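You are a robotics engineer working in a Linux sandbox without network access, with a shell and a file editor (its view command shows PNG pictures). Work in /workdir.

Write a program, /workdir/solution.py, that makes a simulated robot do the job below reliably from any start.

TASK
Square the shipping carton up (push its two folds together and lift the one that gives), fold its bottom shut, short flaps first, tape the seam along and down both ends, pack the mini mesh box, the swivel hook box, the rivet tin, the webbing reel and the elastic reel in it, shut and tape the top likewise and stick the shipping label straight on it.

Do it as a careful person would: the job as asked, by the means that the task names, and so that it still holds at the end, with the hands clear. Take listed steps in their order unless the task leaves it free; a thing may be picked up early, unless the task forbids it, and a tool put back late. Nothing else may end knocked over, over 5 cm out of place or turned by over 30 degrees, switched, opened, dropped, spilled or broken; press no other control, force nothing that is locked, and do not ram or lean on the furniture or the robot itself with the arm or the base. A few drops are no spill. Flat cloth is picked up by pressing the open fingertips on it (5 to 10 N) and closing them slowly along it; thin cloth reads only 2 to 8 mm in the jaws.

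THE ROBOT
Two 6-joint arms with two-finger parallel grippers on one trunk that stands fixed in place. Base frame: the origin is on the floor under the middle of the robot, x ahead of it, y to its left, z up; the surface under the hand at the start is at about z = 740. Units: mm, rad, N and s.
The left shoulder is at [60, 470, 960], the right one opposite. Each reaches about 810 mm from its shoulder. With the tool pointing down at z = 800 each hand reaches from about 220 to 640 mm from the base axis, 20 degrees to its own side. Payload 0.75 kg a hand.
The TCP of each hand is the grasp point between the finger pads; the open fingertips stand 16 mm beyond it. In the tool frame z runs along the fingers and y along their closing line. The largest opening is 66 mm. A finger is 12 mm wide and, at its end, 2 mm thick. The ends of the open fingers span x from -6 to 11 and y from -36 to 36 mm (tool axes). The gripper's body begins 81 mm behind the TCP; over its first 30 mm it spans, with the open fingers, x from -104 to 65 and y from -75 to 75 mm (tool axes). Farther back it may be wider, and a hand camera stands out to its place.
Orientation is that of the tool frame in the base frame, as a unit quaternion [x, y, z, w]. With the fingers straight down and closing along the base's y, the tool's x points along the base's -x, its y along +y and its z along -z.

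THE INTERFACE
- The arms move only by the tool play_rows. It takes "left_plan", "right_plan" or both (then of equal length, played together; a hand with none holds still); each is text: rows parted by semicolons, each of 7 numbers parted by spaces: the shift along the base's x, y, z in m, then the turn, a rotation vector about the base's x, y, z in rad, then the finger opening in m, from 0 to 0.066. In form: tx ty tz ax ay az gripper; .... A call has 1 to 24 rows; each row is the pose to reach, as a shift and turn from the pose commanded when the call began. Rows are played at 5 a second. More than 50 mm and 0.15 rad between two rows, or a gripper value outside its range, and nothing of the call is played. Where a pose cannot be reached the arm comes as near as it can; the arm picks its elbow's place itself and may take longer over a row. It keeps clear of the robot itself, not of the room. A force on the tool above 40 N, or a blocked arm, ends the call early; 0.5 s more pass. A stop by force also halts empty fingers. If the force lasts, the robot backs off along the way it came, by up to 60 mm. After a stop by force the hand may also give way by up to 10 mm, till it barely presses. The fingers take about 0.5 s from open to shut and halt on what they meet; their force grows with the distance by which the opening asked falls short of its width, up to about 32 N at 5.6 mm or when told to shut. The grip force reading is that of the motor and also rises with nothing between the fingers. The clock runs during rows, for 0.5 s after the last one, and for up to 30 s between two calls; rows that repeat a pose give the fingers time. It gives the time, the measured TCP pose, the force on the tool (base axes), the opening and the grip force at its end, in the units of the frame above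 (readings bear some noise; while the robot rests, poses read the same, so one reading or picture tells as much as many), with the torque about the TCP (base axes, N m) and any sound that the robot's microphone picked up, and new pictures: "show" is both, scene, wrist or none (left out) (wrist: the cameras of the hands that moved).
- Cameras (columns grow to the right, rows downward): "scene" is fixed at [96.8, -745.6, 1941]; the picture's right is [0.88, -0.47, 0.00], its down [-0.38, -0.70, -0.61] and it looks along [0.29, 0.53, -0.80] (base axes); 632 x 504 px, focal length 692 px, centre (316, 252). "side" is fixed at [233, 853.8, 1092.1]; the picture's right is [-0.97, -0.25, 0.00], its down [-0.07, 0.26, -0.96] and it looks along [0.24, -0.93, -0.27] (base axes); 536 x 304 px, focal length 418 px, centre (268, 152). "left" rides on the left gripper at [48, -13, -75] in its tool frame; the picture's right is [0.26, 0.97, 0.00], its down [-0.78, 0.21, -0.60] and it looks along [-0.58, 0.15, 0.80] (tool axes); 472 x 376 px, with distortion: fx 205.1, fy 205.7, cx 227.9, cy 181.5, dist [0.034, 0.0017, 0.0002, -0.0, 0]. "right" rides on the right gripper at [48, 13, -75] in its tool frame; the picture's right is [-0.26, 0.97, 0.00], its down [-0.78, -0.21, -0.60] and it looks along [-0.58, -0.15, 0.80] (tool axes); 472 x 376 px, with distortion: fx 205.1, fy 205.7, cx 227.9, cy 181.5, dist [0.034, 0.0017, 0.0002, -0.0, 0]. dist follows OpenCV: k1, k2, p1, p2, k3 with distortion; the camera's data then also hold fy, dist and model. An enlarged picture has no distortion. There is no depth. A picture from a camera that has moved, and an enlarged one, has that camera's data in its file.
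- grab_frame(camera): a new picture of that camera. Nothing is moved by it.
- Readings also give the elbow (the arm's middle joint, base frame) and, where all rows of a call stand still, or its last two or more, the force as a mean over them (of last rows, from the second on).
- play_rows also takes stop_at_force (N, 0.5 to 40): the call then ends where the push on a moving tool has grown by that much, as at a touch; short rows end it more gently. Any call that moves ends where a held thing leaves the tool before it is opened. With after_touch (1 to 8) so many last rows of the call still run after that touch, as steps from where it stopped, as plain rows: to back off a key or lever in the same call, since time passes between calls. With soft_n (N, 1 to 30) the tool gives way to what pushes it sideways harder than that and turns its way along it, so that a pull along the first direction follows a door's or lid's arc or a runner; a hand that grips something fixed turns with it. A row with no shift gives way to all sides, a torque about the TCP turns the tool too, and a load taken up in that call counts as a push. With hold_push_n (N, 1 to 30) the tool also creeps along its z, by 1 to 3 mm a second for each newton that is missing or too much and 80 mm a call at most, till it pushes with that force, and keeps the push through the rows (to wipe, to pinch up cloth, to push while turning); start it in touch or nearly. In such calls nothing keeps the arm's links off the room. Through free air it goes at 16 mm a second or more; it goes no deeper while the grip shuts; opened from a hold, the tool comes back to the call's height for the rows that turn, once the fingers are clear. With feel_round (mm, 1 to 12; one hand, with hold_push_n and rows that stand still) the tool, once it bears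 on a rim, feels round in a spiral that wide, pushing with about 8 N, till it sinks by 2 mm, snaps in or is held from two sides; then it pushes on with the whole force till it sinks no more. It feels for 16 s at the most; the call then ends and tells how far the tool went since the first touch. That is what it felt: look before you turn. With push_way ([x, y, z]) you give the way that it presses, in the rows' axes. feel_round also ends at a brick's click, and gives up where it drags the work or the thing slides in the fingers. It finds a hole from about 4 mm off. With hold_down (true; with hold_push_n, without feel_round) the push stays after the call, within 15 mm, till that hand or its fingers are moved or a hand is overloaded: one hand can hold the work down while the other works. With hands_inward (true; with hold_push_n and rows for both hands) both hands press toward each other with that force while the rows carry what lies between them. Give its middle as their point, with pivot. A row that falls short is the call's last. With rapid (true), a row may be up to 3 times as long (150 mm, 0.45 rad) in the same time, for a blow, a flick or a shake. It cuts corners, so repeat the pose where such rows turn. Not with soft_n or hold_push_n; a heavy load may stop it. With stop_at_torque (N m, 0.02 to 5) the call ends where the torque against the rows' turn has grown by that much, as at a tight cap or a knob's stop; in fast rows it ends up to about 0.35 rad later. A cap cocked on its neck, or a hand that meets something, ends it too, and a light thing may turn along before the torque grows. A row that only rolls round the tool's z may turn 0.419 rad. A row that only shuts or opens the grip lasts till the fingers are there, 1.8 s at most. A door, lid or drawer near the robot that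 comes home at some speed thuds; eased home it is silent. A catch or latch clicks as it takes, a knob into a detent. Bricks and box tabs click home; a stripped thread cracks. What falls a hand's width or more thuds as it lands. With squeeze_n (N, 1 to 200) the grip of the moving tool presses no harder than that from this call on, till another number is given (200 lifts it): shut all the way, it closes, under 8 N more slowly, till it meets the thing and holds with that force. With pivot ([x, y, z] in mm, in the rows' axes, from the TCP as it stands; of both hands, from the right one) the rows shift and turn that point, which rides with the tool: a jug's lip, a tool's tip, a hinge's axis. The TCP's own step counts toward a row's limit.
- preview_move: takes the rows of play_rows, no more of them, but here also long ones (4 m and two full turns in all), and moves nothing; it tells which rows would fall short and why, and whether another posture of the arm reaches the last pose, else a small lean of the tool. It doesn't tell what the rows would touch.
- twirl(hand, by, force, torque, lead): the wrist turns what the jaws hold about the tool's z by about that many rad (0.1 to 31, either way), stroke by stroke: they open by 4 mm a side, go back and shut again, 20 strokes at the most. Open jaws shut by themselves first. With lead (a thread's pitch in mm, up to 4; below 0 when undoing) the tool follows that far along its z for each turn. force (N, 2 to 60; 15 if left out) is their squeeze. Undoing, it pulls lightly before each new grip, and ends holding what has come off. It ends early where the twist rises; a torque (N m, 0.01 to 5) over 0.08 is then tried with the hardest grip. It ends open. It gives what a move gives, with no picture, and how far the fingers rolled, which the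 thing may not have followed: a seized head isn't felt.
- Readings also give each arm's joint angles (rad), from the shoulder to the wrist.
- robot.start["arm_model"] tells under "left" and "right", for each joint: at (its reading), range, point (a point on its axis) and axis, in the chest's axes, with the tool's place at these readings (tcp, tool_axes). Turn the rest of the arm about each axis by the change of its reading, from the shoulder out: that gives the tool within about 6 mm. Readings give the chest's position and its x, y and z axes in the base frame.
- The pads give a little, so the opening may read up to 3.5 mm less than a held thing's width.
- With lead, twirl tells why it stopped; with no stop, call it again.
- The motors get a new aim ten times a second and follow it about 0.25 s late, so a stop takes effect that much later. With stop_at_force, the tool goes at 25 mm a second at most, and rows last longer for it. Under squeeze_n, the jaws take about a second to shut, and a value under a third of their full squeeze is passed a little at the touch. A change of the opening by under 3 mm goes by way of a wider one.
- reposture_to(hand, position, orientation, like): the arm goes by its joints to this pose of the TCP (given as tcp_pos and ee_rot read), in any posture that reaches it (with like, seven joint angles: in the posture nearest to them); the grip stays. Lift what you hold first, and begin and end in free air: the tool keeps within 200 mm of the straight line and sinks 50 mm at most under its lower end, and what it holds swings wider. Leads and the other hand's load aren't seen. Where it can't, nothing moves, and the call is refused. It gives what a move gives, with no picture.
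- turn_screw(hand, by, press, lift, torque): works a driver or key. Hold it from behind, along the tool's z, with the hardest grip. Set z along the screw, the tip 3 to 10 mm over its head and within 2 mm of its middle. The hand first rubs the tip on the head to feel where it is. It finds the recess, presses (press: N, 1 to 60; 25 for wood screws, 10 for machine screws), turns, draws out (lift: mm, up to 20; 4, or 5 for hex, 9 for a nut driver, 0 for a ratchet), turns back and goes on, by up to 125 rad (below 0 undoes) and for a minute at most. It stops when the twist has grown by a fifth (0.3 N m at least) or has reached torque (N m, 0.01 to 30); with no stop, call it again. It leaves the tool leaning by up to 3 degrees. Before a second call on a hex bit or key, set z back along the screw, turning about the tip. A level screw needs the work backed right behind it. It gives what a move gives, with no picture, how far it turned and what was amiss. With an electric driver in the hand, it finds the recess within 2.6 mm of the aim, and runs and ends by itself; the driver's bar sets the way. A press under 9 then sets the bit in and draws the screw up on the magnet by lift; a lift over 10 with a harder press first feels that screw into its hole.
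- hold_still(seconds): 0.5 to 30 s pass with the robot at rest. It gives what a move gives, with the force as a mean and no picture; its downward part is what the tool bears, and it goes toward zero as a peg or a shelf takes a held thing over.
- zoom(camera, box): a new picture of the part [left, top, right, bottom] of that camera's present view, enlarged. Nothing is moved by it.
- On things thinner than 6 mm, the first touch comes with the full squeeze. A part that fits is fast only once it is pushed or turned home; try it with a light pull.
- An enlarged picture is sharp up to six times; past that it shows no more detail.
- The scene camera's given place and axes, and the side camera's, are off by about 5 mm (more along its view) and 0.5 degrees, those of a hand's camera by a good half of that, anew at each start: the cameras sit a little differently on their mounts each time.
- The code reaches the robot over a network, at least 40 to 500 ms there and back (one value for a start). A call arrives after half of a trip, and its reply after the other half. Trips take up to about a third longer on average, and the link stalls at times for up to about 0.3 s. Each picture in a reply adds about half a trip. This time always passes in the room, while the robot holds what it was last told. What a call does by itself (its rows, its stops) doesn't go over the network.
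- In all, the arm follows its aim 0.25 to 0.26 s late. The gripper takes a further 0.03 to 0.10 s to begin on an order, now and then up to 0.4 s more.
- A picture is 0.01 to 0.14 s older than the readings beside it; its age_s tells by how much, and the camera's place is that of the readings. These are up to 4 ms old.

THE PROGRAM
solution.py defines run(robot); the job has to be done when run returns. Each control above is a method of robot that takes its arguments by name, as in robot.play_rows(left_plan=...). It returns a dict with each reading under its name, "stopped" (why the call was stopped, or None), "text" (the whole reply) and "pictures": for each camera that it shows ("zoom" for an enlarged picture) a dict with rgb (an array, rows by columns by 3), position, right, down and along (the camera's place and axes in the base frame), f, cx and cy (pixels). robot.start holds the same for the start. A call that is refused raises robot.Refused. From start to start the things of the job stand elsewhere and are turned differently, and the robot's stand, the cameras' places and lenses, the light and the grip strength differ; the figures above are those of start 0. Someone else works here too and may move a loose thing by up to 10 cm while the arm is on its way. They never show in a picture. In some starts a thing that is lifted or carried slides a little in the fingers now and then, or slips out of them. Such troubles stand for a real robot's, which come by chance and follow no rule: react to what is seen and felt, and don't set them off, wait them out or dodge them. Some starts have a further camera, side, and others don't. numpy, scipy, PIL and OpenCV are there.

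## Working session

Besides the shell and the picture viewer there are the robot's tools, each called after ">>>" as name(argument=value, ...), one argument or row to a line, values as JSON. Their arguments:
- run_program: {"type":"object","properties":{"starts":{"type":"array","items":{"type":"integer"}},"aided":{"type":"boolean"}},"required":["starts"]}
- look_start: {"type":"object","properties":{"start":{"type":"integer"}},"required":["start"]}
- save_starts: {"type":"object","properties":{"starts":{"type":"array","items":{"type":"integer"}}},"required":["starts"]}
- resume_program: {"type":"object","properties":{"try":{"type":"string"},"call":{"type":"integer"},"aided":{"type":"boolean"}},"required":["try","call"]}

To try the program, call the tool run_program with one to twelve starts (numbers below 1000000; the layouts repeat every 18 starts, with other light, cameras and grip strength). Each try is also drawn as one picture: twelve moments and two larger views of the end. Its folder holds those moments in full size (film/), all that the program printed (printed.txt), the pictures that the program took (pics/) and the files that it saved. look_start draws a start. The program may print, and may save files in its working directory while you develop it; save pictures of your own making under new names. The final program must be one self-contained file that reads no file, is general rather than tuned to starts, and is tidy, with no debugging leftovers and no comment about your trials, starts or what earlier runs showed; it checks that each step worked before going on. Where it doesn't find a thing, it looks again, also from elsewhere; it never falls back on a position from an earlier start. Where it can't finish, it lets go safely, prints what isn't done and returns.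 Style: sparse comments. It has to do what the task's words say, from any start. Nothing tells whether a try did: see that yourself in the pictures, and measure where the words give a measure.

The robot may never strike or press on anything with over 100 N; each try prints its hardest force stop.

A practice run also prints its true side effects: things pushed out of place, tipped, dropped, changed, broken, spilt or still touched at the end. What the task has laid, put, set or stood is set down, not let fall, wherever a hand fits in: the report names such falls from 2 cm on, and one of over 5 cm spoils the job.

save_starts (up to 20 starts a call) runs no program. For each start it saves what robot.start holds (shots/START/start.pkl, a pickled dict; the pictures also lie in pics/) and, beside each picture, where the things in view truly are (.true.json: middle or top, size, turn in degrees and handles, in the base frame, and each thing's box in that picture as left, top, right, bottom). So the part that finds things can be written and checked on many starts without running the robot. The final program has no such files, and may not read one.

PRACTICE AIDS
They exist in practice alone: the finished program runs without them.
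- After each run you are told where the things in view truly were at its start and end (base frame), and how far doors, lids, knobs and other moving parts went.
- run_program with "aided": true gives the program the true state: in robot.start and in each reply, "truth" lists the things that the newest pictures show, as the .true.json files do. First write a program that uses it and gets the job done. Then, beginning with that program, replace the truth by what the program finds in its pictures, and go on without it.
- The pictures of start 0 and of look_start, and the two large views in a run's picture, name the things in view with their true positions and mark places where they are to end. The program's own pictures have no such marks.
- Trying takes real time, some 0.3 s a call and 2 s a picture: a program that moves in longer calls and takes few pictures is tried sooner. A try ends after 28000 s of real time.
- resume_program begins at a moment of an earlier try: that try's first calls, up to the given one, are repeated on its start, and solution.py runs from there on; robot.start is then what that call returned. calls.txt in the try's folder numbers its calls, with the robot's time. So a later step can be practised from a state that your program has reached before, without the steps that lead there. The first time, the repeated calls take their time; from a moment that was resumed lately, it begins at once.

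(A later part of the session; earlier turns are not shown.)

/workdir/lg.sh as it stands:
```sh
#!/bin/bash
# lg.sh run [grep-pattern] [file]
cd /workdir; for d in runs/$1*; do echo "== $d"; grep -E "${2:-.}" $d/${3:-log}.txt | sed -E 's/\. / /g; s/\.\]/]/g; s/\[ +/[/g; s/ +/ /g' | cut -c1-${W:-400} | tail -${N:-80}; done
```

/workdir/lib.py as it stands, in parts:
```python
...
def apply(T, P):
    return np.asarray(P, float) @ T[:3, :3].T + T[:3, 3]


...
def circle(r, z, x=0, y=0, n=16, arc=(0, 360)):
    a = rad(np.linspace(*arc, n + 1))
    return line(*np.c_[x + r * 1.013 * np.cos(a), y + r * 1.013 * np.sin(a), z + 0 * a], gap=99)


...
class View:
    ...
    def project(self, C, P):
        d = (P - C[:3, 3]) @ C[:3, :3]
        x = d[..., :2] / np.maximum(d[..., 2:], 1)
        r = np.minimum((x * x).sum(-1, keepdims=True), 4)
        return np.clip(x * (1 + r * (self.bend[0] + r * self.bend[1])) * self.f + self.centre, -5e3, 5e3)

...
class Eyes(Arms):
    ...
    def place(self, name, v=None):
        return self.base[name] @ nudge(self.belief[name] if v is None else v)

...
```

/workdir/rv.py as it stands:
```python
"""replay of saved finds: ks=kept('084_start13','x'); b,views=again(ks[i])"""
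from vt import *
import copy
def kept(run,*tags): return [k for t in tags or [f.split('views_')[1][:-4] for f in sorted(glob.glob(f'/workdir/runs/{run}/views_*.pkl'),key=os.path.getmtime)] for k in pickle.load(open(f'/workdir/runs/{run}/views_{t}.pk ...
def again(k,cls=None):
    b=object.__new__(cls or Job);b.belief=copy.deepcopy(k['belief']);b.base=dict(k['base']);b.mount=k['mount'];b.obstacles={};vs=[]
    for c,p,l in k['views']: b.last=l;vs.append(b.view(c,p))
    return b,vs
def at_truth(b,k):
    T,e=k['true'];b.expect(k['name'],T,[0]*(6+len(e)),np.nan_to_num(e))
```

>>> run_program(
  starts=[13,9,3,1,5,12],
  aided=true,
)

```text
start 13: the program ran to its end; ended at 886 s after 756 calls; force stops 0; side effects: none; picture: runs/088_start13/film.png
truly, at the start (base frame, mm): shipping carton middle [465.0, 38.0, 742.0], turned -100.0 degrees; mini mesh box middle [406.0, 343.0, 762.0], turned 97.0 degrees; shipping carton inside top [421.0, 46.0, 828.0], turned -100.0 degrees; swivel hook box middle [496.0, 309.0, 757.0], turned 97.0 degrees; rivet tin middle [484.0, 410.0, 756.0], turned 97.0 degrees; webbing reel middle [583.0, 314.0, 759.0], turned 97.0 degrees; elastic reel middle [571.0, 413.0, 765.0], turned 97.0 degrees; shipping label middle [672.0, -316.0, 815.0], turned -122.0 degrees; picking tray middle [496.0, 354.0, 746.0], turned 97.0 degrees; shipping carton back bottom flap middle [342.0, -112.0, 752.0], turned to 0.0 degrees (shut 90.0, open 0.0); shipping carton front bottom flap middle [373.0, 55.0, 742.0], turned to 0.0 degrees (shut 90.0, open 0.0); shipping carton back wall middle [435.0, -129.0, 752.0], turned to 178.0 degrees (shut 90.0, open 0.0); shipping carton left bottom flap middle [383.0, 89.0, 749.0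], turned to 0.0 degrees (shut 90.0, open 0.0); shipping carton left wall middle [471.0, 73.0, 749.0], turned to 2.0 degrees (shut 90.0, open 0.0); shipping carton left top flap middle [560.0, 57.0, 749.0], turned to 0.0 degrees (shut 90.0, open 0.0); shipping carton back top flap middle [527.0, -146.0, 752.0], turned to 0.0 degrees (shut 90.0, open 0.0)
truly, at the end (base frame, mm): shipping carton middle [292.0, 68.0, 876.0], turned -16.0 degrees; mini mesh box middle [386.0, 373.0, 762.0], turned 97.0 degrees; shipping carton inside top [316.0, 151.0, 921.0], turned -16.0 degrees; swivel hook box middle [476.0, 338.0, 757.0], turned 97.0 degrees; rivet tin middle [464.0, 439.0, 756.0], turned 97.0 degrees; webbing reel middle [563.0, 343.0, 759.0], turned 97.0 degrees; elastic reel middle [552.0, 442.0, 765.0], turned 97.0 degrees; shipping label middle [672.0, -316.0, 815.0], turned -122.0 degrees; shipping carton right bottom flap middle [395.0, 130.0, 923.0], turned to 89.9 degrees (shut 90.0, open 0.0); shipping carton front bottom flap middle [304.0, 110.0, 927.0], turned to 90.2 degrees (shut 90.0, open 0.0); shipping carton right wall middle [436.0, 116.0, 876.0], turned to 87.9 degrees (shut 90.0, open 0.0); shipping carton left bottom flap middle [243.0, 171.0, 923.0], turned to 89.9 degrees (shut 90.0, open 0.0); shipping carton left wall middle [202.0, 185.0, 876.0], turned to 87.9 degrees (shut 90.0, open 0.0); shipping carton back bottom flap middle [334.0, 192.0, 927.0], turned to 90.0 degrees (shut 90.0, open 0.0); shipping carton right top flap middle [436.0, 116.0, 787.0], turned to 0.0 degrees (shut 90.0, open 0.0); shipping carton front top flap middle [292.0, 68.0, 783.0], turned to -0.7 degrees (shut 90.0, open 0.0)
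truly, parts that move: shipping carton back bottom flap turns from 90 (shut) to 0 (open) degrees: 0 at the start, -1.4 to 90.3 on the way, 90 at the end; shipping carton front bottom flap turns from 90 (shut) to 0 (open) degrees: 0 at the start, -1.4 to 90.3 on the way, 90.2 at the end; shipping carton back wall turns from 90 (shut) to 0 (open) degrees: 178 at the start, 45 to 178 on the way, 92.1 at the end; shipping carton left bottom flap turns from 90 (shut) to 0 (open) degrees: 0 at the start, 0 to 147.4 on the way, 89.9 at the end; shipping carton left wall turns from 90 (shut) to 0 (open) degrees: 2 at the start, 2 to 135 on the way, 87.9 at the end; shipping carton left top flap turns from 90 (shut) to 0 (open) degrees: 0 at the start, 0 to 0.4 on the way, 0.4 at the end; shipping carton back top flap turns from 90 (shut) to 0 (open) degrees: 0 at the start, -0.3 to 2.2 on the way, 1.4 at the end; shipping carton front top flap turns from 90 (shut) to 0 (open) degrees: 0 at the start, -1.1 to 1.8 on the way, -0.7 at the end

start 9: the program ran to its end; ended at 491 s after 276 calls; force stops 0; side effects: picking tray was pushed out of place; order carton back bottom is still touched; order carton front bottom is still touched; picture: runs/088_start9/film.png
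truly, at the start (base frame, mm): shipping carton middle [473.0, 58.0, 742.0], turned -86.0 degrees; mini mesh box middle [523.0, 319.0, 762.0], turned -92.0 degrees; shipping carton inside top [428.0, 55.0, 828.0], turned -86.0 degrees; swivel hook box middle [440.0, 368.0, 757.0], turned -92.0 degrees; rivet tin middle [436.0, 266.0, 756.0], turned -92.0 degrees; webbing reel middle [354.0, 376.0, 759.0], turned -92.0 degrees; elastic reel middle [349.0, 276.0, 765.0], turned -92.0 degrees; shipping label middle [671.0, -377.0, 815.0], turned -62.0 degrees; shipping carton back bottom flap middle [391.0, -118.0, 752.0], turned to 0.0 degrees (shut 90.0, open 0.0); shipping carton front bottom flap middle [379.0, 52.0, 742.0], turned to 0.0 degrees (shut 90.0, open 0.0); shipping carton back wall middle [484.0, -111.0, 752.0], turned to 178.0 degrees (shut 90.0, open 0.0); shipping carton left bottom flap middle [380.0, 87.0, 749.0], turned to 0.0 degrees (shut 90.0, open 0.0); picking tray middle [433.0, 323.0, 746.0], turned -92.0 degrees; shipping carton left wall middle [470.0, 93.0, 749.0], turned to 2.0 degrees (shut 90.0, open 0.0); shipping carton back top flap middle [578.0, -105.0, 752.0], turned to 0.0 degrees (shut 90.0, open 0.0); blue tape gun middle [434.0, -308.0, 769.0], turned 16.0 degrees
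truly, at the end (base frame, mm): shipping carton middle [319.0, -79.0, 876.0], turned -29.0 degrees; mini mesh box middle [522.0, 411.0, 762.0], turned -93.0 degrees; shipping carton inside top [361.0, -4.0, 921.0], turned -29.0 degrees; swivel hook box middle [439.0, 459.0, 757.0], turned -92.0 degrees; rivet tin middle [435.0, 357.0, 756.0], turned -93.0 degrees; webbing reel middle [353.0, 468.0, 759.0], turned -93.0 degrees; elastic reel middle [348.0, 368.0, 765.0], turned -93.0 degrees; shipping label middle [671.0, -377.0, 815.0], turned -62.0 degrees; shipping carton back bottom flap middle [387.0, 32.0, 927.0], turned to 90.1 degrees (shut 90.0, open 0.0); shipping carton front bottom flap middle [340.0, -42.0, 927.0], turned to 90.3 degrees (shut 90.0, open 0.0); shipping carton left bottom flap middle [294.0, 32.0, 923.0], turned to 90.0 degrees (shut 90.0, open 0.0); shipping carton right bottom flap middle [433.0, -42.0, 923.0], turned to 90.0 degrees (shut 90.0, open 0.0); shipping carton back wall middle [408.0, 69.0, 876.0], turned to 92.2 degrees (shut 90.0, open 0.0); shipping carton left wall middle [257.0, 54.0, 876.0], turned to 87.8 degrees (shut 90.0, open 0.0); shipping carton right wall middle [470.0, -64.0, 876.0], turned to 87.8 degrees (shut 90.0, open 0.0); shipping carton back top flap middle [409.0, 70.0, 783.0], turned to -1.0 degrees (shut 90.0, open 0.0)
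truly, parts that move: shipping carton back bottom flap turns from 90 (shut) to 0 (open) degrees: 0 at the start, -1.5 to 90.1 on the way, 90.1 at the end; shipping carton front bottom flap turns from 90 (shut) to 0 (open) degrees: 0 at the start, -1.4 to 90.3 on the way, 90.3 at the end; shipping carton back wall turns from 90 (shut) to 0 (open) degrees: 178 at the start, 45 to 178 on the way, 92.2 at the end; shipping carton left bottom flap turns from 90 (shut) to 0 (open) degrees: 0 at the start, 0 to 146 on the way, 90 at the end; shipping carton left wall turns from 90 (shut) to 0 (open) degrees: 2 at the start, 2 to 135.1 on the way, 87.8 at the end; shipping carton back top flap turns from 90 (shut) to 0 (open) degrees: 0 at the start, -1.1 to 1.9 on the way, -1 at the end; shipping carton left top flap turns from 90 (shut) to 0 (open) degrees: 0 at the start, 0 to 0 on the way, 0 at the end; shipping carton front top flap turns from 90 (shut) to 0 (open) degrees: 0 at the start, 0 to 2.1 on the way, 2.1 at the end
/workdir/lib.py:1046: RuntimeWarning: invalid value encountered in sqrt
  return pose(apply(G, -29 * Z) + Z * (12 * np.sqrt(1 - R[2, 2] ** 2) + lift) + 29 * R[:, 2], R)
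  r = _umath_linalg.det(a, signature=signature)

start 3: the program ran to its end; ended at 1012 s after 729 calls; force stops 0; side effects: picking tray was pushed out of place; picture: runs/088_start3/film.png
truly, at the start (base frame, mm): shipping carton middle [484.0, -4.0, 742.0], turned -120.0 degrees; mini mesh box middle [550.0, 313.0, 762.0], turned 96.0 degrees; shipping carton inside top [445.0, 18.0, 828.0], turned -120.0 degrees; swivel hook box middle [639.0, 277.0, 757.0], turned 96.0 degrees; rivet tin middle [629.0, 379.0, 756.0], turned 96.0 degrees; webbing reel middle [726.0, 281.0, 759.0], turned 96.0 degrees; elastic reel middle [716.0, 381.0, 765.0], turned 96.0 degrees; shipping label middle [697.0, -387.0, 815.0], turned -78.0 degrees; shipping carton back bottom flap middle [319.0, -106.0, 752.0], turned to 0.0 degrees (shut 90.0, open 0.0); shipping carton back wall middle [400.0, -152.0, 752.0], turned to 178.0 degrees (shut 90.0, open 0.0); shipping carton right bottom flap middle [305.0, -138.0, 745.0], turned to -0.0 degrees (shut 90.0, open 0.0); shipping carton right wall middle [383.0, -183.0, 745.0], turned to 2.0 degrees (shut 90.0, open 0.0); shipping carton front bottom flap middle [402.0, 42.0, 742.0], turned to 0.0 degrees (shut 90.0, open 0.0); shipping carton left bottom flap middle [423.0, 71.0, 749.0], turned to 0.0 degrees (shut 90.0, open 0.0); shipping carton back top flap middle [482.0, -198.0, 752.0], turned to 0.0 degrees (shut 90.0, open 0.0); shipping carton left wall middle [501.0, 26.0, 749.0], turned to 2.0 degrees (shut 90.0, open 0.0)
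truly, at the end (base frame, mm): shipping carton middle [306.0, -76.0, 876.0], turned -35.0 degrees; mini mesh box middle [397.0, 371.0, 762.0], turned 97.0 degrees; shipping carton inside top [356.0, -5.0, 921.0], turned -35.0 degrees; swivel hook box middle [487.0, 336.0, 757.0], turned 97.0 degrees; rivet tin middle [475.0, 437.0, 756.0], turned 97.0 degrees; webbing reel middle [574.0, 342.0, 759.0], turned 97.0 degrees; elastic reel middle [562.0, 441.0, 765.0], turned 97.0 degrees; shipping label middle [697.0, -387.0, 815.0], turned -78.0 degrees; shipping carton right bottom flap middle [423.0, -50.0, 923.0], turned to 90.0 degrees (shut 90.0, open 0.0); shipping carton left bottom flap middle [293.0, 37.0, 923.0], turned to 90.0 degrees (shut 90.0, open 0.0); shipping carton left wall middle [258.0, 63.0, 876.0], turned to 88.3 degrees (shut 90.0, open 0.0); shipping carton front bottom flap middle [331.0, -41.0, 927.0], turned to 90.2 degrees (shut 90.0, open 0.0); shipping carton right wall middle [458.0, -76.0, 876.0], turned to 88.3 degrees (shut 90.0, open 0.0); shipping carton back bottom flap middle [385.0, 28.0, 927.0], turned to 90.3 degrees (shut 90.0, open 0.0); shipping carton left top flap middle [258.0, 63.0, 787.0], turned to 0.0 degrees (shut 90.0, open 0.0); shipping carton right top flap middle [458.0, -76.0, 787.0], turned to -0.0 degrees (shut 90.0, open 0.0)
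truly, parts that move: shipping carton back bottom flap turns from 90 (shut) to 0 (open) degrees: 0 at the start, -1.5 to 90.3 on the way, 90.3 at the end; shipping carton back wall turns from 90 (shut) to 0 (open) degrees: 178 at the start, 45 to 178 on the way, 91.7 at the end; shipping carton right bottom flap turns from 90 (shut) to 0 (open) degrees: -0 at the start, -0 to 142.3 on the way, 90 at the end; shipping carton right wall turns from 90 (shut) to 0 (open) degrees: 2 at the start, 2 to 135 on the way, 88.3 at the end; shipping carton front bottom flap turns from 90 (shut) to 0 (open) degrees: 0 at the start, -1.4 to 90.3 on the way, 90.2 at the end; shipping carton left bottom flap turns from 90 (shut) to 0 (open) degrees: 0 at the start, 0 to 147.5 on the way, 90 at the end; shipping carton back top flap turns from 90 (shut) to 0 (open) degrees: 0 at the start, -1 to 2.5 on the way, 1.1 at the end; shipping carton left wall turns from 90 (shut) to 0 (open) degrees: 2 at the start, 2 to 135 on the way, 88.3 at the end

start 1: the program ran to its end; ended at 1049 s after 746 calls; force stops 0; side effects: picking tray was pushed out of place; picture: runs/088_start1/film.png
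truly, at the start (base frame, mm): shipping carton middle [426.0, 79.0, 742.0], turned -89.0 degrees; mini mesh box middle [742.0, 366.0, 762.0], turned -78.0 degrees; shipping carton inside top [382.0, 78.0, 828.0], turned -89.0 degrees; swivel hook box middle [650.0, 392.0, 757.0], turned -78.0 degrees; rivet tin middle [671.0, 293.0, 756.0], turned -78.0 degrees; webbing reel middle [564.0, 378.0, 759.0], turned -78.0 degrees; elastic reel middle [585.0, 281.0, 765.0], turned -78.0 degrees; shipping label middle [690.0, -325.0, 815.0], turned -92.0 degrees; shipping carton back bottom flap middle [336.0, -93.0, 752.0], turned to 0.0 degrees (shut 90.0, open 0.0); shipping carton right bottom flap middle [341.0, -128.0, 745.0], turned to -0.0 degrees (shut 90.0, open 0.0); shipping carton front bottom flap middle [333.0, 77.0, 742.0], turned to 0.0 degrees (shut 90.0, open 0.0); shipping carton left bottom flap middle [336.0, 112.0, 749.0], turned to 0.0 degrees (shut 90.0, open 0.0); shipping carton back wall middle [430.0, -91.0, 752.0], turned to 178.0 degrees (shut 90.0, open 0.0); shipping carton left wall middle [426.0, 114.0, 749.0], turned to 2.0 degrees (shut 90.0, open 0.0); picking tray middle [654.0, 347.0, 746.0], turned -78.0 degrees; shipping carton left top flap middle [516.0, 116.0, 749.0], turned to 0.0 degrees (shut 90.0, open 0.0)
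truly, at the end (base frame, mm): shipping carton middle [315.0, -79.0, 876.0], turned -30.0 degrees; mini mesh box middle [579.0, 447.0, 762.0], turned -78.0 degrees; shipping carton inside top [359.0, -4.0, 921.0], turned -30.0 degrees; swivel hook box middle [486.0, 473.0, 757.0], turned -78.0 degrees; rivet tin middle [508.0, 374.0, 756.0], turned -78.0 degrees; webbing reel middle [400.0, 459.0, 759.0], turned -78.0 degrees; elastic reel middle [421.0, 362.0, 765.0], turned -78.0 degrees; shipping label middle [690.0, -325.0, 815.0], turned -92.0 degrees; shipping carton right bottom flap middle [429.0, -44.0, 923.0], turned to 90.0 degrees (shut 90.0, open 0.0); shipping carton left bottom flap middle [292.0, 34.0, 923.0], turned to 90.0 degrees (shut 90.0, open 0.0); shipping carton front bottom flap middle [336.0, -41.0, 927.0], turned to 90.2 degrees (shut 90.0, open 0.0); shipping carton right wall middle [466.0, -67.0, 876.0], turned to 88.4 degrees (shut 90.0, open 0.0); shipping carton left wall middle [256.0, 57.0, 876.0], turned to 88.4 degrees (shut 90.0, open 0.0); shipping carton back bottom flap middle [385.0, 32.0, 927.0], turned to 90.3 degrees (shut 90.0, open 0.0); shipping carton right top flap middle [466.0, -67.0, 787.0], turned to 0.0 degrees (shut 90.0, open 0.0); shipping carton left top flap middle [256.0, 57.0, 787.0], turned to 0.0 degrees (shut 90.0, open 0.0)
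truly, parts that move: shipping carton back bottom flap turns from 90 (shut) to 0 (open) degrees: 0 at the start, -1.5 to 90.3 on the way, 90.3 at the end; shipping carton right bottom flap turns from 90 (shut) to 0 (open) degrees: -0 at the start, -0 to 142.3 on the way, 90 at the end; shipping carton front bottom flap turns from 90 (shut) to 0 (open) degrees: 0 at the start, -1.7 to 90.3 on the way, 90.2 at the end; shipping carton left bottom flap turns from 90 (shut) to 0 (open) degrees: 0 at the start, 0 to 145.9 on the way, 90 at the end; shipping carton back wall turns from 90 (shut) to 0 (open) degrees: 178 at the start, 45 to 178 on the way, 91.6 at the end; shipping carton left wall turns from 90 (shut) to 0 (open) degrees: 2 at the start, 2 to 135 on the way, 88.4 at the end; shipping carton left top flap turns from 90 (shut) to 0 (open) degrees: 0 at the start, 0 to 0 on the way, 0 at the end; shipping carton front top flap turns from 90 (shut) to 0 (open) degrees: 0 at the start, 0 to 3.3 on the way, 1 at the end

start 5: the program ran to its end; ended at 531 s after 351 calls; force stops 0; side effects: picking tray was pushed out of place; order carton back bottom is still touched; tape gun is still touched; picture: runs/088_start5/film.png
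truly, at the start (base frame, mm): shipping carton middle [315.0, -4.0, 742.0], turned -85.0 degrees; mini mesh box middle [648.0, 251.0, 762.0], turned -86.0 degrees; shipping carton inside top [270.0, -8.0, 828.0], turned -85.0 degrees; swivel hook box middle [560.0, 290.0, 757.0], turned -86.0 degrees; rivet tin middle [567.0, 188.0, 756.0], turned -86.0 degrees; webbing reel middle [473.0, 289.0, 759.0], turned -86.0 degrees; elastic reel middle [479.0, 189.0, 765.0], turned -86.0 degrees; shipping label middle [706.0, -410.0, 815.0], turned -89.0 degrees; shipping carton back wall middle [329.0, -174.0, 752.0], turned to 178.0 degrees (shut 90.0, open 0.0); shipping carton left top flap middle [402.0, 38.0, 749.0], turned to 0.0 degrees (shut 90.0, open 0.0); shipping carton left wall middle [312.0, 31.0, 749.0], turned to 2.0 degrees (shut 90.0, open 0.0); shipping carton back top flap middle [423.0, -166.0, 752.0], turned to 0.0 degrees (shut 90.0, open 0.0); shipping carton back bottom flap middle [236.0, -182.0, 752.0], turned to 0.0 degrees (shut 90.0, open 0.0); shipping carton front top flap middle [408.0, 4.0, 742.0], turned to 0.0 degrees (shut 90.0, open 0.0); picking tray middle [558.0, 245.0, 746.0], turned -86.0 degrees; shipping carton front bottom flap middle [221.0, -12.0, 742.0], turned to 0.0 degrees (shut 90.0, open 0.0)
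truly, at the end (base frame, mm): shipping carton middle [311.0, -80.0, 876.0], turned -33.0 degrees; mini mesh box middle [568.0, 372.0, 762.0], turned -86.0 degrees; shipping carton inside top [358.0, -8.0, 921.0], turned -33.0 degrees; swivel hook box middle [480.0, 411.0, 757.0], turned -86.0 degrees; rivet tin middle [487.0, 310.0, 756.0], turned -86.0 degrees; webbing reel middle [393.0, 411.0, 759.0], turned -86.0 degrees; elastic reel middle [400.0, 311.0, 765.0], turned -86.0 degrees; shipping label middle [706.0, -410.0, 815.0], turned -89.0 degrees; shipping carton back bottom flap middle [386.0, 26.0, 927.0], turned to 90.3 degrees (shut 90.0, open 0.0); shipping carton back wall middle [410.0, 63.0, 876.0], turned to 91.7 degrees (shut 90.0, open 0.0); blue tape gun middle [246.0, 62.0, 1109.0], turned -34.0 degrees; shipping carton right bottom flap middle [427.0, -51.0, 923.0], turned to 90.0 degrees (shut 90.0, open 0.0); shipping carton front bottom flap middle [335.0, -44.0, 927.0], turned to 90.3 degrees (shut 90.0, open 0.0); shipping carton left bottom flap middle [294.0, 33.0, 923.0], turned to 90.0 degrees (shut 90.0, open 0.0); shipping carton left wall middle [258.0, 58.0, 876.0], turned to 88.3 degrees (shut 90.0, open 0.0); shipping carton back top flap middle [410.0, 63.0, 783.0], turned to -0.2 degrees (shut 90.0, open 0.0)
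truly, parts that move: shipping carton back wall turns from 90 (shut) to 0 (open) degrees: 178 at the start, 45 to 178 on the way, 91.7 at the end; shipping carton left top flap turns from 90 (shut) to 0 (open) degrees: 0 at the start, 0 to 0 on the way, 0 at the end; shipping carton left wall turns from 90 (shut) to 0 (open) degrees: 2 at the start, 2 to 135 on the way, 88.3 at the end; shipping carton back top flap turns from 90 (shut) to 0 (open) degrees: 0 at the start, -1.2 to 1.5 on the way, -0.2 at the end; shipping carton back bottom flap turns from 90 (shut) to 0 (open) degrees: 0 at the start, -1.4 to 90.3 on the way, 90.3 at the end; shipping carton front top flap turns from 90 (shut) to 0 (open) degrees: 0 at the start, 0 to 4.9 on the way, 4.9 at the end; shipping carton front bottom flap turns from 90 (shut) to 0 (open) degrees: 0 at the start, -1.4 to 90.3 on the way, 90.3 at the end; shipping carton left bottom flap turns from 90 (shut) to 0 (open) degrees: 0 at the start, 0 to 146 on the way, 90 at the end

start 12: the program ran to its end; ended at 842 s after 725 calls; force stops 0; side effects: picking tray was pushed out of place; picture: runs/088_start12/film.png
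truly, at the start (base frame, mm): shipping carton middle [395.0, 143.0, 742.0], turned -76.0 degrees; mini mesh box middle [673.0, 500.0, 762.0], turned 6.0 degrees; shipping carton inside top [352.0, 132.0, 828.0], turned -76.0 degrees; swivel hook box middle [637.0, 411.0, 757.0], turned 6.0 degrees; rivet tin middle [739.0, 421.0, 756.0], turned 6.0 degrees; webbing reel middle [641.0, 324.0, 759.0], turned 6.0 degrees; elastic reel middle [740.0, 334.0, 765.0], turned 6.0 degrees; shipping label middle [640.0, -303.0, 815.0], turned -93.0 degrees; shipping carton back bottom flap middle [346.0, -45.0, 752.0], turned to 0.0 degrees (shut 90.0, open 0.0); shipping carton back wall middle [437.0, -22.0, 752.0], turned to 178.0 degrees (shut 90.0, open 0.0); shipping carton front bottom flap middle [304.0, 120.0, 742.0], turned to 0.0 degrees (shut 90.0, open 0.0); shipping carton back top flap middle [528.0, 1.0, 752.0], turned to 0.0 degrees (shut 90.0, open 0.0); shipping carton left bottom flap middle [299.0, 155.0, 749.0], turned to 0.0 degrees (shut 90.0, open 0.0); shipping carton left wall middle [386.0, 177.0, 749.0], turned to 2.0 degrees (shut 90.0, open 0.0); shipping carton front top flap middle [486.0, 166.0, 742.0], turned to 0.0 degrees (shut 90.0, open 0.0); blue tape gun middle [410.0, -294.0, 769.0], turned 0.0 degrees
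truly, at the end (base frame, mm): shipping carton middle [319.0, -75.0, 876.0], turned -32.0 degrees; mini mesh box middle [511.0, 537.0, 762.0], turned 8.0 degrees; shipping carton inside top [365.0, -2.0, 921.0], turned -32.0 degrees; swivel hook box middle [479.0, 446.0, 757.0], turned 8.0 degrees; rivet tin middle [580.0, 461.0, 756.0], turned 8.0 degrees; webbing reel middle [487.0, 358.0, 759.0], turned 8.0 degrees; elastic reel middle [586.0, 373.0, 765.0], turned 9.0 degrees; shipping label middle [640.0, -303.0, 815.0], turned -93.0 degrees; shipping carton right bottom flap middle [433.0, -43.0, 923.0], turned to 90.0 degrees (shut 90.0, open 0.0); shipping carton left bottom flap middle [299.0, 40.0, 923.0], turned to 90.0 degrees (shut 90.0, open 0.0); shipping carton front bottom flap middle [342.0, -38.0, 927.0], turned to 90.2 degrees (shut 90.0, open 0.0); shipping carton left wall middle [262.0, 63.0, 876.0], turned to 89.6 degrees (shut 90.0, open 0.0); shipping carton right wall middle [469.0, -66.0, 876.0], turned to 89.6 degrees (shut 90.0, open 0.0); shipping carton back bottom flap middle [389.0, 35.0, 927.0], turned to 90.3 degrees (shut 90.0, open 0.0); shipping carton left top flap middle [262.0, 63.0, 787.0], turned to 0.0 degrees (shut 90.0, open 0.0); shipping carton right top flap middle [469.0, -66.0, 787.0], turned to 0.0 degrees (shut 90.0, open 0.0)
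truly, parts that move: shipping carton back bottom flap turns from 90 (shut) to 0 (open) degrees: 0 at the start, -1.4 to 90.3 on the way, 90.3 at the end; shipping carton back wall turns from 90 (shut) to 0 (open) degrees: 178 at the start, 45 to 178 on the way, 90.4 at the end; shipping carton front bottom flap turns from 90 (shut) to 0 (open) degrees: 0 at the start, -1.8 to 90.3 on the way, 90.2 at the end; shipping carton back top flap turns from 90 (shut) to 0 (open) degrees: 0 at the start, -0.9 to 1.4 on the way, 1.2 at the end; shipping carton left bottom flap turns from 90 (shut) to 0 (open) degrees: 0 at the start, 0 to 146.1 on the way, 90 at the end; shipping carton left wall turns from 90 (shut) to 0 (open) degrees: 2 at the start, 2 to 135 on the way, 89.6 at the end; shipping carton front top flap turns from 90 (shut) to 0 (open) degrees: 0 at the start, -0.1 to 4.2 on the way, 1 at the end; shipping carton left top flap turns from 90 (shut) to 0 (open) degrees: 0 at the start, 0 to 0 on the way, 0 at the end
```

```bash
cd /workdir; N=26 W=330 ./lg.sh 088 "MARK ([4-9]|1)|!!|Fail|STOP|OFF|lib.py|span|  tape"
```

```text
== runs/088_start1
MARK 5 t 354.9 real 258 cpu 18 C[310 -80 876] y-31 t90 W=88 LBF=89 RBF=86 
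MARK 6 t 418.5 real 306 cpu 21 BBF=16 C[314 -86 876] y-32 t90 W=90 FBF=24 FTF=2 LBF=88 RBF=86 
!! see_gun:1556 find held gun left 0.87 roller[212 14 16] err[7 -3 -2] rot[0 -0 1] H[-204 33 -1] a41 CHEAT
 span True 0.5
!! see_gun:1556 find held gun left 0.94 roller[57 3 16] err[8 -4 -2] rot[-3 -0 2] H[-206 37 -2] a43 CHEAT
 tape [-122 0 -12] [0 1 1] [array([0.3, 0.5, 0.6], dtype=float32), array([0.3, 0.3, 0.3], dtype=float32)]
 tape [-10 0 6] [0 0 0 0 0] [array([0.1, 0.2, 0.2, 0.2, 0.3], dtype=float32), array([0.3, 0.3, 0.3, 0.3, 0.3], dtype=float32)]
 tape [122 0 -12] [0 0 0] [array([0.2, 0.2, 0.2], dtype=float32), array([0.2, 0.2, 0.2], dtype=float32)]
 tape [10 0 6] [1 1 1 1 1] [array([0.5, 0.5, 0.5, 0.5, 0.5], dtype=float32), array([0.2, 0.1, 0.3, 0.3, 0.3], dtype=float32)]
OFF 719.0 [7] False
 span True 0.49
!! see_gun:1556 find held gun left 0.92 roller[105 2 17] err[7 -2 -3] rot[-1 -1 1] H[-212 33 -1] a40 CHEAT
 tape [-122 0 -12] [0 1 1] [array([0.3, 0.5, 0.5], dtype=float32), array([0.3, 0.3, 0.3], dtype=float32)]
 tape [-10 0 6] [0 0 0 0 0] [array([0.1, 0.2, 0.2, 0.2, 0.3], dtype=float32), array([0.3, 0.3, 0.3, 0.3, 0.3], dtype=float32)]
 tape [122 0 -12] [0 0 0] [array([0.2, 0.2, 0.2], dtype=float32), array([0.2, 0.3, 0.2], dtype=float32)]
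 tape [10 0 6] [1 1 1 1 1] [array([0.5, 0.5, 0.5, 0.5, 0.5], dtype=float32), array([0.2, 0.1, 0.3, 0.3, 0.3], dtype=float32)]
!! see_carton:1286 find carton right 0.82 at[362 -7] err[2.8 -1.6 0 ] 0.2 v[3 88 77 83 74 -2] true[2 90 90 90 90 0] CHEAT
!! see_gun:1556 find held gun left 0.89 roller[207 14 14] err[7 1 -2] rot[0 -0 1] H[-206 33 -0] a41 CHEAT
OFF 929.6 [7] False
 span True 0.51
!! see_gun:1556 find held gun left 0.84 roller[111 4 17] err[-3 -2 -11] rot[-2 -1 -1] H[-218 37 -1] a42 CHEAT
 tape [-122 0 -12] [0 1 1] [array([0.3, 0.5, 0.5], dtype=float32), array([0.3, 0.3, 0.3], dtype=float32)]
 tape [-10 0 6] [0 0 0 0 0] [array([0.1, 0.2, 0.2, 0.2, 0.3], dtype=float32), array([0.3, 0.3, 0.3, 0.3, 0.3], dtype=float32)]
 tape [122 0 -12] [0 0 0] [array([0.2, 0.2, 0.2], dtype=float32), array([0.2, 0.3, 0.2], dtype=float32)]
 tape [10 0 6] [1 1 1 1 1] [array([0.5, 0.5, 0.5, 0.5, 0.5], dtype=float32), array([0.2, 0.1, 0.3, 0.3, 0.3], dtype=float32)]
lib.py", line 1496, in seal / lib.Failed: the tape does not hold / 
== runs/088_start12
MARK 1 t 73.4 real 57 cpu 7 C[395 143 742] y-76 t0 W=2 
!! approach:979 find kit left 0.96 at[682 410] err[1 -7.7 0 ] -0.6
STOP 92.1 stopped in row 1 (left hand): the held thing left the tool; the commanded pose is now the measured o (array([433., 568., 775]), [-0.43, 0.53, 1.9, 0.46, 0.87, -0.65])
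MARK 4 t 224.7 real 174 cpu 15 C[318 -85 876] y-31 t90 W=90 
MARK 5 t 297.4 real 234 cpu 17 C[317 -75 876] y-32 t90 W=88 LBF=89 RBF=86 
MARK 6 t 350.1 real 278 cpu 20 BBF=16 C[320 -81 876] y-33 t90 W=89 FBF=22 LBF=88 RBF=86 
!! see_gun:1556 find held gun left 0.93 roller[211 8 17] err[2 -8 -4] rot[2 -0 1] H[-206 33 -3] a40 CHEAT
 span True 0.51
 tape [-122 0 -12] [1 1 1] [array([0.6, 0.6, 0.6], dtype=float32), array([0.3, 0.3, 0.3], dtype=float32)]
 tape [-10 0 6] [0 0 0 0 0] [array([0.1, 0.2, 0.2, 0.2, 0.2], dtype=float32), array([0.2, 0.2, 0.2, 0.2, 0.2], dtype=float32)]
 tape [122 0 -12] [0 0 0] [array([0.2, 0.2, 0.2], dtype=float32), array([0.2, 0.2, 0.2], dtype=float32)]
 tape [10 0 6] [1 1 1 1 1] [array([0.5, 0.4, 0.4, 0.4, 0.3], dtype=float32), array([0.2, 0.1, 0.2, 0.2, 0.2], dtype=float32)]
 span True 0.51
 tape [-122 0 -12] [1 1 1] [array([0.6, 0.6, 0.6], dtype=float32), array([0.3, 0.3, 0.3], dtype=float32)]
 tape [-10 0 6] [0 0 0 0 0] [array([0.1, 0.2, 0.2, 0.2, 0.2], dtype=float32), array([0.2, 0.2, 0.2, 0.2, 0.3], dtype=float32)]
 tape [122 0 -12] [0 0 0] [array([0.2, 0.2, 0.2], dtype=float32), array([0.2, 0.2, 0.2], dtype=float32)]
 tape [10 0 6] [1 1 1 1 1] [array([0.5, 0.4, 0.4, 0.4, 0.3], dtype=float32), array([0.2, 0.1, 0.2, 0.2, 0.2], dtype=float32)]
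 span True 0.51
 tape [-122 0 -12] [1 1 1] [array([0.6, 0.6, 0.6], dtype=float32), array([0.3, 0.3, 0.3], dtype=float32)]
 tape [-10 0 6] [0 0 0 0 0] [array([0.1, 0.2, 0.2, 0.2, 0.2], dtype=float32), array([0.2, 0.2, 0.2, 0.2, 0.2], dtype=float32)]
 tape [122 0 -12] [0 0 0] [array([0.2, 0.2, 0.2], dtype=float32), array([0.2, 0.2, 0.2], dtype=float32)]
 tape [10 0 6] [1 1 1 1 1] [array([0.4, 0.4, 0.4, 0.4, 0.3], dtype=float32), array([0.1, 0.1, 0.2, 0.2, 0.2], dtype=float32)]
lib.py", line 1496, in seal / lib.Failed: the tape does not hold / 
== runs/088_start13
 span True 0.53
 tape [-122 0 -12] [1 1 1] [array([0.6, 0.6, 0.6], dtype=float32), array([0.3, 0.3, 0.3], dtype=float32)]
 tape [-10 0 6] [0 0 0 0 0] [array([0.2, 0.2, 0.3, 0.3, 0.3], dtype=float32), array([0.3, 0.3, 0.3, 0.3, 0.3], dtype=float32)]
 tape [122 0 -12] [0 0 0] [array([0.3, 0.3, 0.3], dtype=float32), array([0.3, 0.3, 0.3], dtype=float32)]
 tape [10 0 6] [1 1 1 1 1] [array([0.4, 0.3, 0.5, 0.5, 0.5], dtype=float32), array([0.2, 0.2, 0.3, 0.3, 0.3], dtype=float32)]
!! see_gun:1556 find held gun left 0.89 roller[210 11 13] err[9 -1 -1] rot[-1 -0 1] H[-205 33 3] a39 CHEAT
OFF 614.1 [8] False
 span True 0.55
 tape [-122 0 -12] [1 1 1] [array([0.6, 0.6, 0.6], dtype=float32), array([0.3, 0.3, 0.3], dtype=float32)]
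 tape [-10 0 6] [0 0 0 0 0] [array([0.2, 0.2, 0.3, 0.3, 0.3], dtype=float32), array([0.3, 0.3, 0.3, 0.3, 0.3], dtype=float32)]
 tape [122 0 -12] [0 0 0] [array([0.3, 0.3, 0.3], dtype=float32), array([0.3, 0.3, 0.3], dtype=float32)]
 tape [10 0 6] [1 0 1 1 1] [array([0.3, 0.2, 0.5, 0.5, 0.5], dtype=float32), array([0.2, 0.2, 0.3, 0.3, 0.3], dtype=float32)]
!! see_gun:1556 find held gun left 0.87 roller[205 7 7] err[12 2 -2] rot[2 -0 2] H[-207 33 1] a40 CHEAT
OFF 779.5 [7] False
OFF 782.8 [9] False
 span True 0.56
!! see_gun:1556 find held gun left 0.69 roller[136 -5 -2] err[-5 -3 -7] rot[-3 -1 -2] H[-216 37 -0] a41 CHEAT
OFF 795.5 [7] False
!! see_gun:1556 find held gun left 0.69 roller[137 -21 -25] err[-33 3 -4] rot[7 0 -9] H[-215 38 0] a38 CHEAT
STOP 809.0 stopped in row 5 (right hand): the arm was blocked; the commanded pose is now the measured one (array([399., -23., 1113]), [0.95, 0.14, 1.5, -0.14, 0.58, 0.11])
!! see_carton:1286 find carton left+right FAIL 0.24 at[319 151] err[36 -152.1 0 ] -14.0 v[2 89 84 82 90 2] true[2 90 90 90 90 0] CHEAT
 tape [-122 0 -12] [1 1 1] [array([0.6, 0.6, 0.6], dtype=float32), array([0.3, 0.3, 0.3], dtype=float32)]
 tape [-10 0 6] [0 0 0 0 1] [array([0.2, 0.2, 0.2, 0.3, 0.4], dtype=float32), array([0.3, 0.3, 0.3, 0.3, 0.3], dtype=float32)]
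 tape [122 0 -12] [0 0 0] [array([0.3, 0.3, 0.3], dtype=float32), array([0.3, 0.3, 0.3], dtype=float32)]
 tape [10 0 6] [1 1 1 1 1] [array([0.5, 0.5, 0.5, 0.5, 0.4], dtype=float32), array([0.3, 0.1, 0.3, 0.3, 0.3], dtype=float32)]
lib.py", line 1496, in seal / lib.Failed: the tape does not hold / 
== runs/088_start3
 span True 0.53
!! see_gun:1556 find held gun left 0.94 roller[57 -2 16] err[4 4 5] rot[-0 0 1] H[-205 32 -1] a40 CHEAT
OFF 541.3 [8] False
OFF 554.1 [8] False
OFF 557.7 [7] False
 tape [-122 0 -12] [1 1 1] [array([0.6, 0.6, 0.6], dtype=float32), array([0.3, 0.3, 0.3], dtype=float32)]
 tape [-10 0 6] [0 0 0 0 0] [array([0.2, 0.2, 0.3, 0.3, 0.3], dtype=float32), array([0.3, 0.3, 0.3, 0.3, 0.3], dtype=float32)]
 tape [122 0 -12] [0 1 1] [array([0.2, 0.2, 0.2], dtype=float32), array([0.2, 0.2, 0.2], dtype=float32)]
 tape [10 0 6] [1 1 1 1 1] [array([0.4, 0.4, 0.4, 0.4, 0.4], dtype=float32), array([0.1, 0.2, 0.2, 0.2, 0.2], dtype=float32)]
!! approach:979 find gun right 0.96 at[573 -468] err[5.1 5.2 0 ] 0.8
 span True 0.49
OFF 740.4 [7] False
OFF 753.5 [7] False
 tape [-122 0 -12] [1 1 1] [array([0.6, 0.6, 0.6], dtype=float32), array([0.3, 0.3, 0.3], dtype=float32)]
 tape [-10 0 6] [0 0 0 0 0] [array([0.2, 0.2, 0.2, 0.3, 0.3], dtype=float32), array([0.3, 0.3, 0.3, 0.3, 0.3], dtype=float32)]
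 tape [122 0 -12] [1 1 1] [array([0.3, 0.3, 0.3], dtype=float32), array([0.2, 0.2, 0.2], dtype=float32)]
 tape [10 0 6] [1 1 1 1 1] [array([0.4, 0.4, 0.4, 0.4, 0.4], dtype=float32), array([0.1, 0.2, 0.2, 0.2, 0.2], dtype=float32)]
!! see_carton:1286 find carton right 0.79 at[359 -9] err[0.9 0 0 ] 0.1 v[4 86 90 85 73 -1] true[2 90 90 90 90 0] CHEAT
 span True 0.52
OFF 939.3 [8] False
OFF 952.4 [7] False
 tape [-122 0 -12] [1 1 1] [array([0.6, 0.6, 0.6], dtype=float32), array([0.3, 0.3, 0.3], dtype=float32)]
 tape [-10 0 6] [0 0 0 0 0] [array([0.2, 0.2, 0.2, 0.3, 0.3], dtype=float32), array([0.3, 0.3, 0.3, 0.3, 0.3], dtype=float32)]
 tape [122 0 -12] [0 0 1] [array([0.2, 0.2, 0.3], dtype=float32), array([0.2, 0.2, 0.2], dtype=float32)]
 tape [10 0 6] [1 1 1 1 1] [array([0.4, 0.4, 0.4, 0.4, 0.4], dtype=float32), array([0.1, 0.2, 0.2, 0.2, 0.2], dtype=float32)]
lib.py", line 1496, in seal / lib.Failed: the tape does not hold / 
== runs/088_start5
!! survey:1099 locate flat carton scene FAIL 0.41 at[315 -4] err[1.9 -1.5 0 ] -0.2
MARK 1 t 80.6 real 60 cpu 7 C[315 -4 742] y-85 t0 W=2 
OFF 140.6 [2, 7] False
OFF 165.6 [6, 9] False
OFF 167.5 [4, 8] False
OFF 178.6 [3, 8] False
OFF 184.4 [7] False
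OFF 229.2 [4, 7] False
OFF 237.2 [1, 8] False
MARK 4 t 261.7 real 197 cpu 16 C[312 -93 876] y-30 t90 W=90 
MARK 5 t 341.0 real 258 cpu 18 C[309 -83 876] y-31 t90 W=88 LBF=91 RBF=89 
MARK 6 t 400.9 real 307 cpu 21 BBF=19 C[311 -84 876] y-32 t90 W=88 FBF=24 LBF=89 RBF=87 
OFF 424.5 [7] False
!! see_gun:1556 find held gun left 0.80 roller[211 28 18] err[1 2 -10] rot[-2 -1 1] H[-211 34 -3] a46 CHEAT
 span True 0.62
OFF 530.2 [8] False
lib.py", line 1491, in seal / lib.py", line 1606, in stroke / dj.py", line 62, in roll / lib.py", line 1568, in roll / lib.py", line 382, in go / dj.py", line 72, in move / lib.py", line 366, in move / lib.Failed: the right hand cannot reach [167 124 1133] / 
== runs/088_start9
MARK 1 t 89.4 real 64 cpu 7 C[473 58 742] y-86 t0 W=2 
OFF 135.7 [3, 7] False
OFF 179.0 [4, 8] False
OFF 181.1 [2, 8] False
OFF 183.5 [2, 7] False
OFF 193.2 [1, 7] False
OFF 199.3 [7] False
OFF 241.9 [3, 7] False
OFF 250.4 [2, 8] False
MARK 4 t 276.9 real 201 cpu 16 C[315 -85 876] y-28 t90 W=88 
MARK 5 t 378.3 real 278 cpu 18 C[315 -77 876] y-28 t90 W=88 LBF=89 RBF=88 
MARK 6 t 445.2 real 329 cpu 21 BBF=18 C[318 -83 876] y-29 t90 W=88 FBF=24 LBF=88 RBF=87 
 1524, in paths / lib.py", line 1524, in <lambda> / lib.py", line 199, in comfort / lib.py", line 195, in postures / lib.py", line 179, in trace / lib.py", line 111, in apart / lib.py", line 32, in rotvec / File "scipy/spatial/transform/_rotation.pyx", line 1159, in scipy.spatial.transform._rotation.Rotation.from_matrix / File "
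```

```bash
cd /workdir && cat > t.py <<'E'
from rv import *
from PIL import Image
rows=[]
for S in (12,1,3):
    ks=[k for k in kept(f'088_start{S}','x') if k['name']=='tape'][:4];row=[]
    for i in (0,2):
        b,(v,)=again(ks[i]);im=v.rgb.copy()
        for k in ks[i:i+2]:
            for vv in (0,-41,41):
                for u in v.project(b.eye(v),apply(b.place('carton'),k['P']+vv*Y)): cv2.circle(im,tuple(int(x) for x in u),1,(0,0,255),-1)
        row.append(im)
    rows.append(np.hstack(row))
Image.fromarray(np.vstack(rows)).save('v/a.png')
E
python3 t.py; for s in 12 5; do grep -E " roll " runs/088_start$s/log.txt | sed -E 's/\. / /g; s/\.\]/]/g; s/\[ +/[/g; s/ +/ /g' | cut -c8-110 | head -19; done
```

```text
:1577 roll (210, 5, 0) true [211 8 17] slant -1 H [-202 32 6] a40 g21.8
:1581 roll (170, -30, -10) true [171 0 -30] slant -10 H [-203 33 4] a41 g21.8
:1582 roll (138, -42, -12) true [138 1 -51] slant -12 H [-208 34 4] a41 g21.8
:1583 roll (136, -42, -12) true [137 5 -50] slant -8 H [-207 34 4] a42 g21.8
:1584 roll (136, -8, -12) true [137 4 -40] slant -4 H [-208 34 3] a42 g22.8
:1585 roll (141, 25, -10) true [137 10 41] slant -9 H [-209 34 3] a42 g21.5
:1586 roll (139, 46, -8) true [144 -1 37] slant -6 H [-209 34 4] a41 g21.5
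:1592 roll (108, 20, 0) true [114 6 17] slant 2 H [-209 34 3] a42 g21.5
:1593 roll (108, 17, 0) true [112 6 17] slant 1 H [-209 33 3] a43 g21.5
:1595 roll (50, 17, 0) true [61 -2 17] slant 1 H [-209 33 1] a42 g21.5
:1602 roll (-55, 17, 15) true [-56 1 16] slant 15 H [-209 34 0] a43 g21.5
:1603 roll (-108, 17, 25) true [-101 0 16] slant 27 H [-209 30 -0] a43 g21.5
:1604 roll (-111, 17, 25) true [-111 -3 16] slant 25 H [-209 32 -0] a43 g21.5
:1605 roll (-106, 38, 28) true [-120 -5 34] slant 26 H [-210 32 1] a42 g21.5
:1606 roll (-140, 22, 36) true [-141 -3 23] slant 36 H [-210 31 0] a43 g21.5
:1607 roll (-142, -15, 48) true [-142 -2 -16] slant 48 H [-210 32 0] a43 g21.5
:1608 roll (-136, -15, 48) true [-135 -5 -22] slant 45 H [-211 32 0] a43 g21.9
:1609 roll (-136, -48, 48) true [-134 -1 -55] slant 45 H [-213 31 1] a43 g22.0
:1610 roll (-139, -52, 28) true [-146 -1 -49] slant 24 H [-211 31 0] a42 g22.0
:1577 roll (210, 5, 0) true [211 28 18] slant -1 H [-201 32 -6] a47 g21.7
:1581 roll (170, -30, -10) true [174 -3 -30] slant -10 H [-201 33 -6] a46 g21.7
:1582 roll (138, -42, -12) true [136 -6 -45] slant -12 H [-203 33 -6] a46 g21.7
:1583 roll (136, -42, -12) true [136 -2 -44] slant -8 H [-203 34 -6] a46 g22.2
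:1584 roll (136, -8, -12) true [136 6 -27] slant -5 H [-203 33 -6] a48 g22.5
:1585 roll (141, 25, -10) true [145 6 27] slant -8 H [-204 32 -6] a48 g21.6
:1586 roll (139, 46, -8) true [146 10 39] slant -6 H [-205 32 -6] a49 g21.6
:1592 roll (108, 20, 0) true [115 9 17] slant 2 H [-205 31 -5] a49 g21.6
:1593 roll (108, 17, 0) true [116 4 16] slant 1 H [-204 31 -6] a48 g21.6
:1595 roll (50, 17, 0) true [60 -3 16] slant 0 H [-204 32 -7] a48 g21.6
:1602 roll (-55, 17, 15) true [-41 1 16] slant 18 H [-205 29 -6] a48 g21.6
:1603 roll (-108, 17, 25) true [-70 1 17] slant 35 H [-203 29 -6] a48 g22.9
:1604 roll (-111, 17, 25) true [-93 -4 16] slant 31 H [-203 29 -6] a48 g22.9
:1605 roll (-106, 38, 28) true [-119 -4 36] slant 25 H [-203 28 -6] a48 g21.8
, line 1491, in seal / lib.py", line 1606, in stroke / dj.py", line 62, in roll / lib.py", line 1568, i
```

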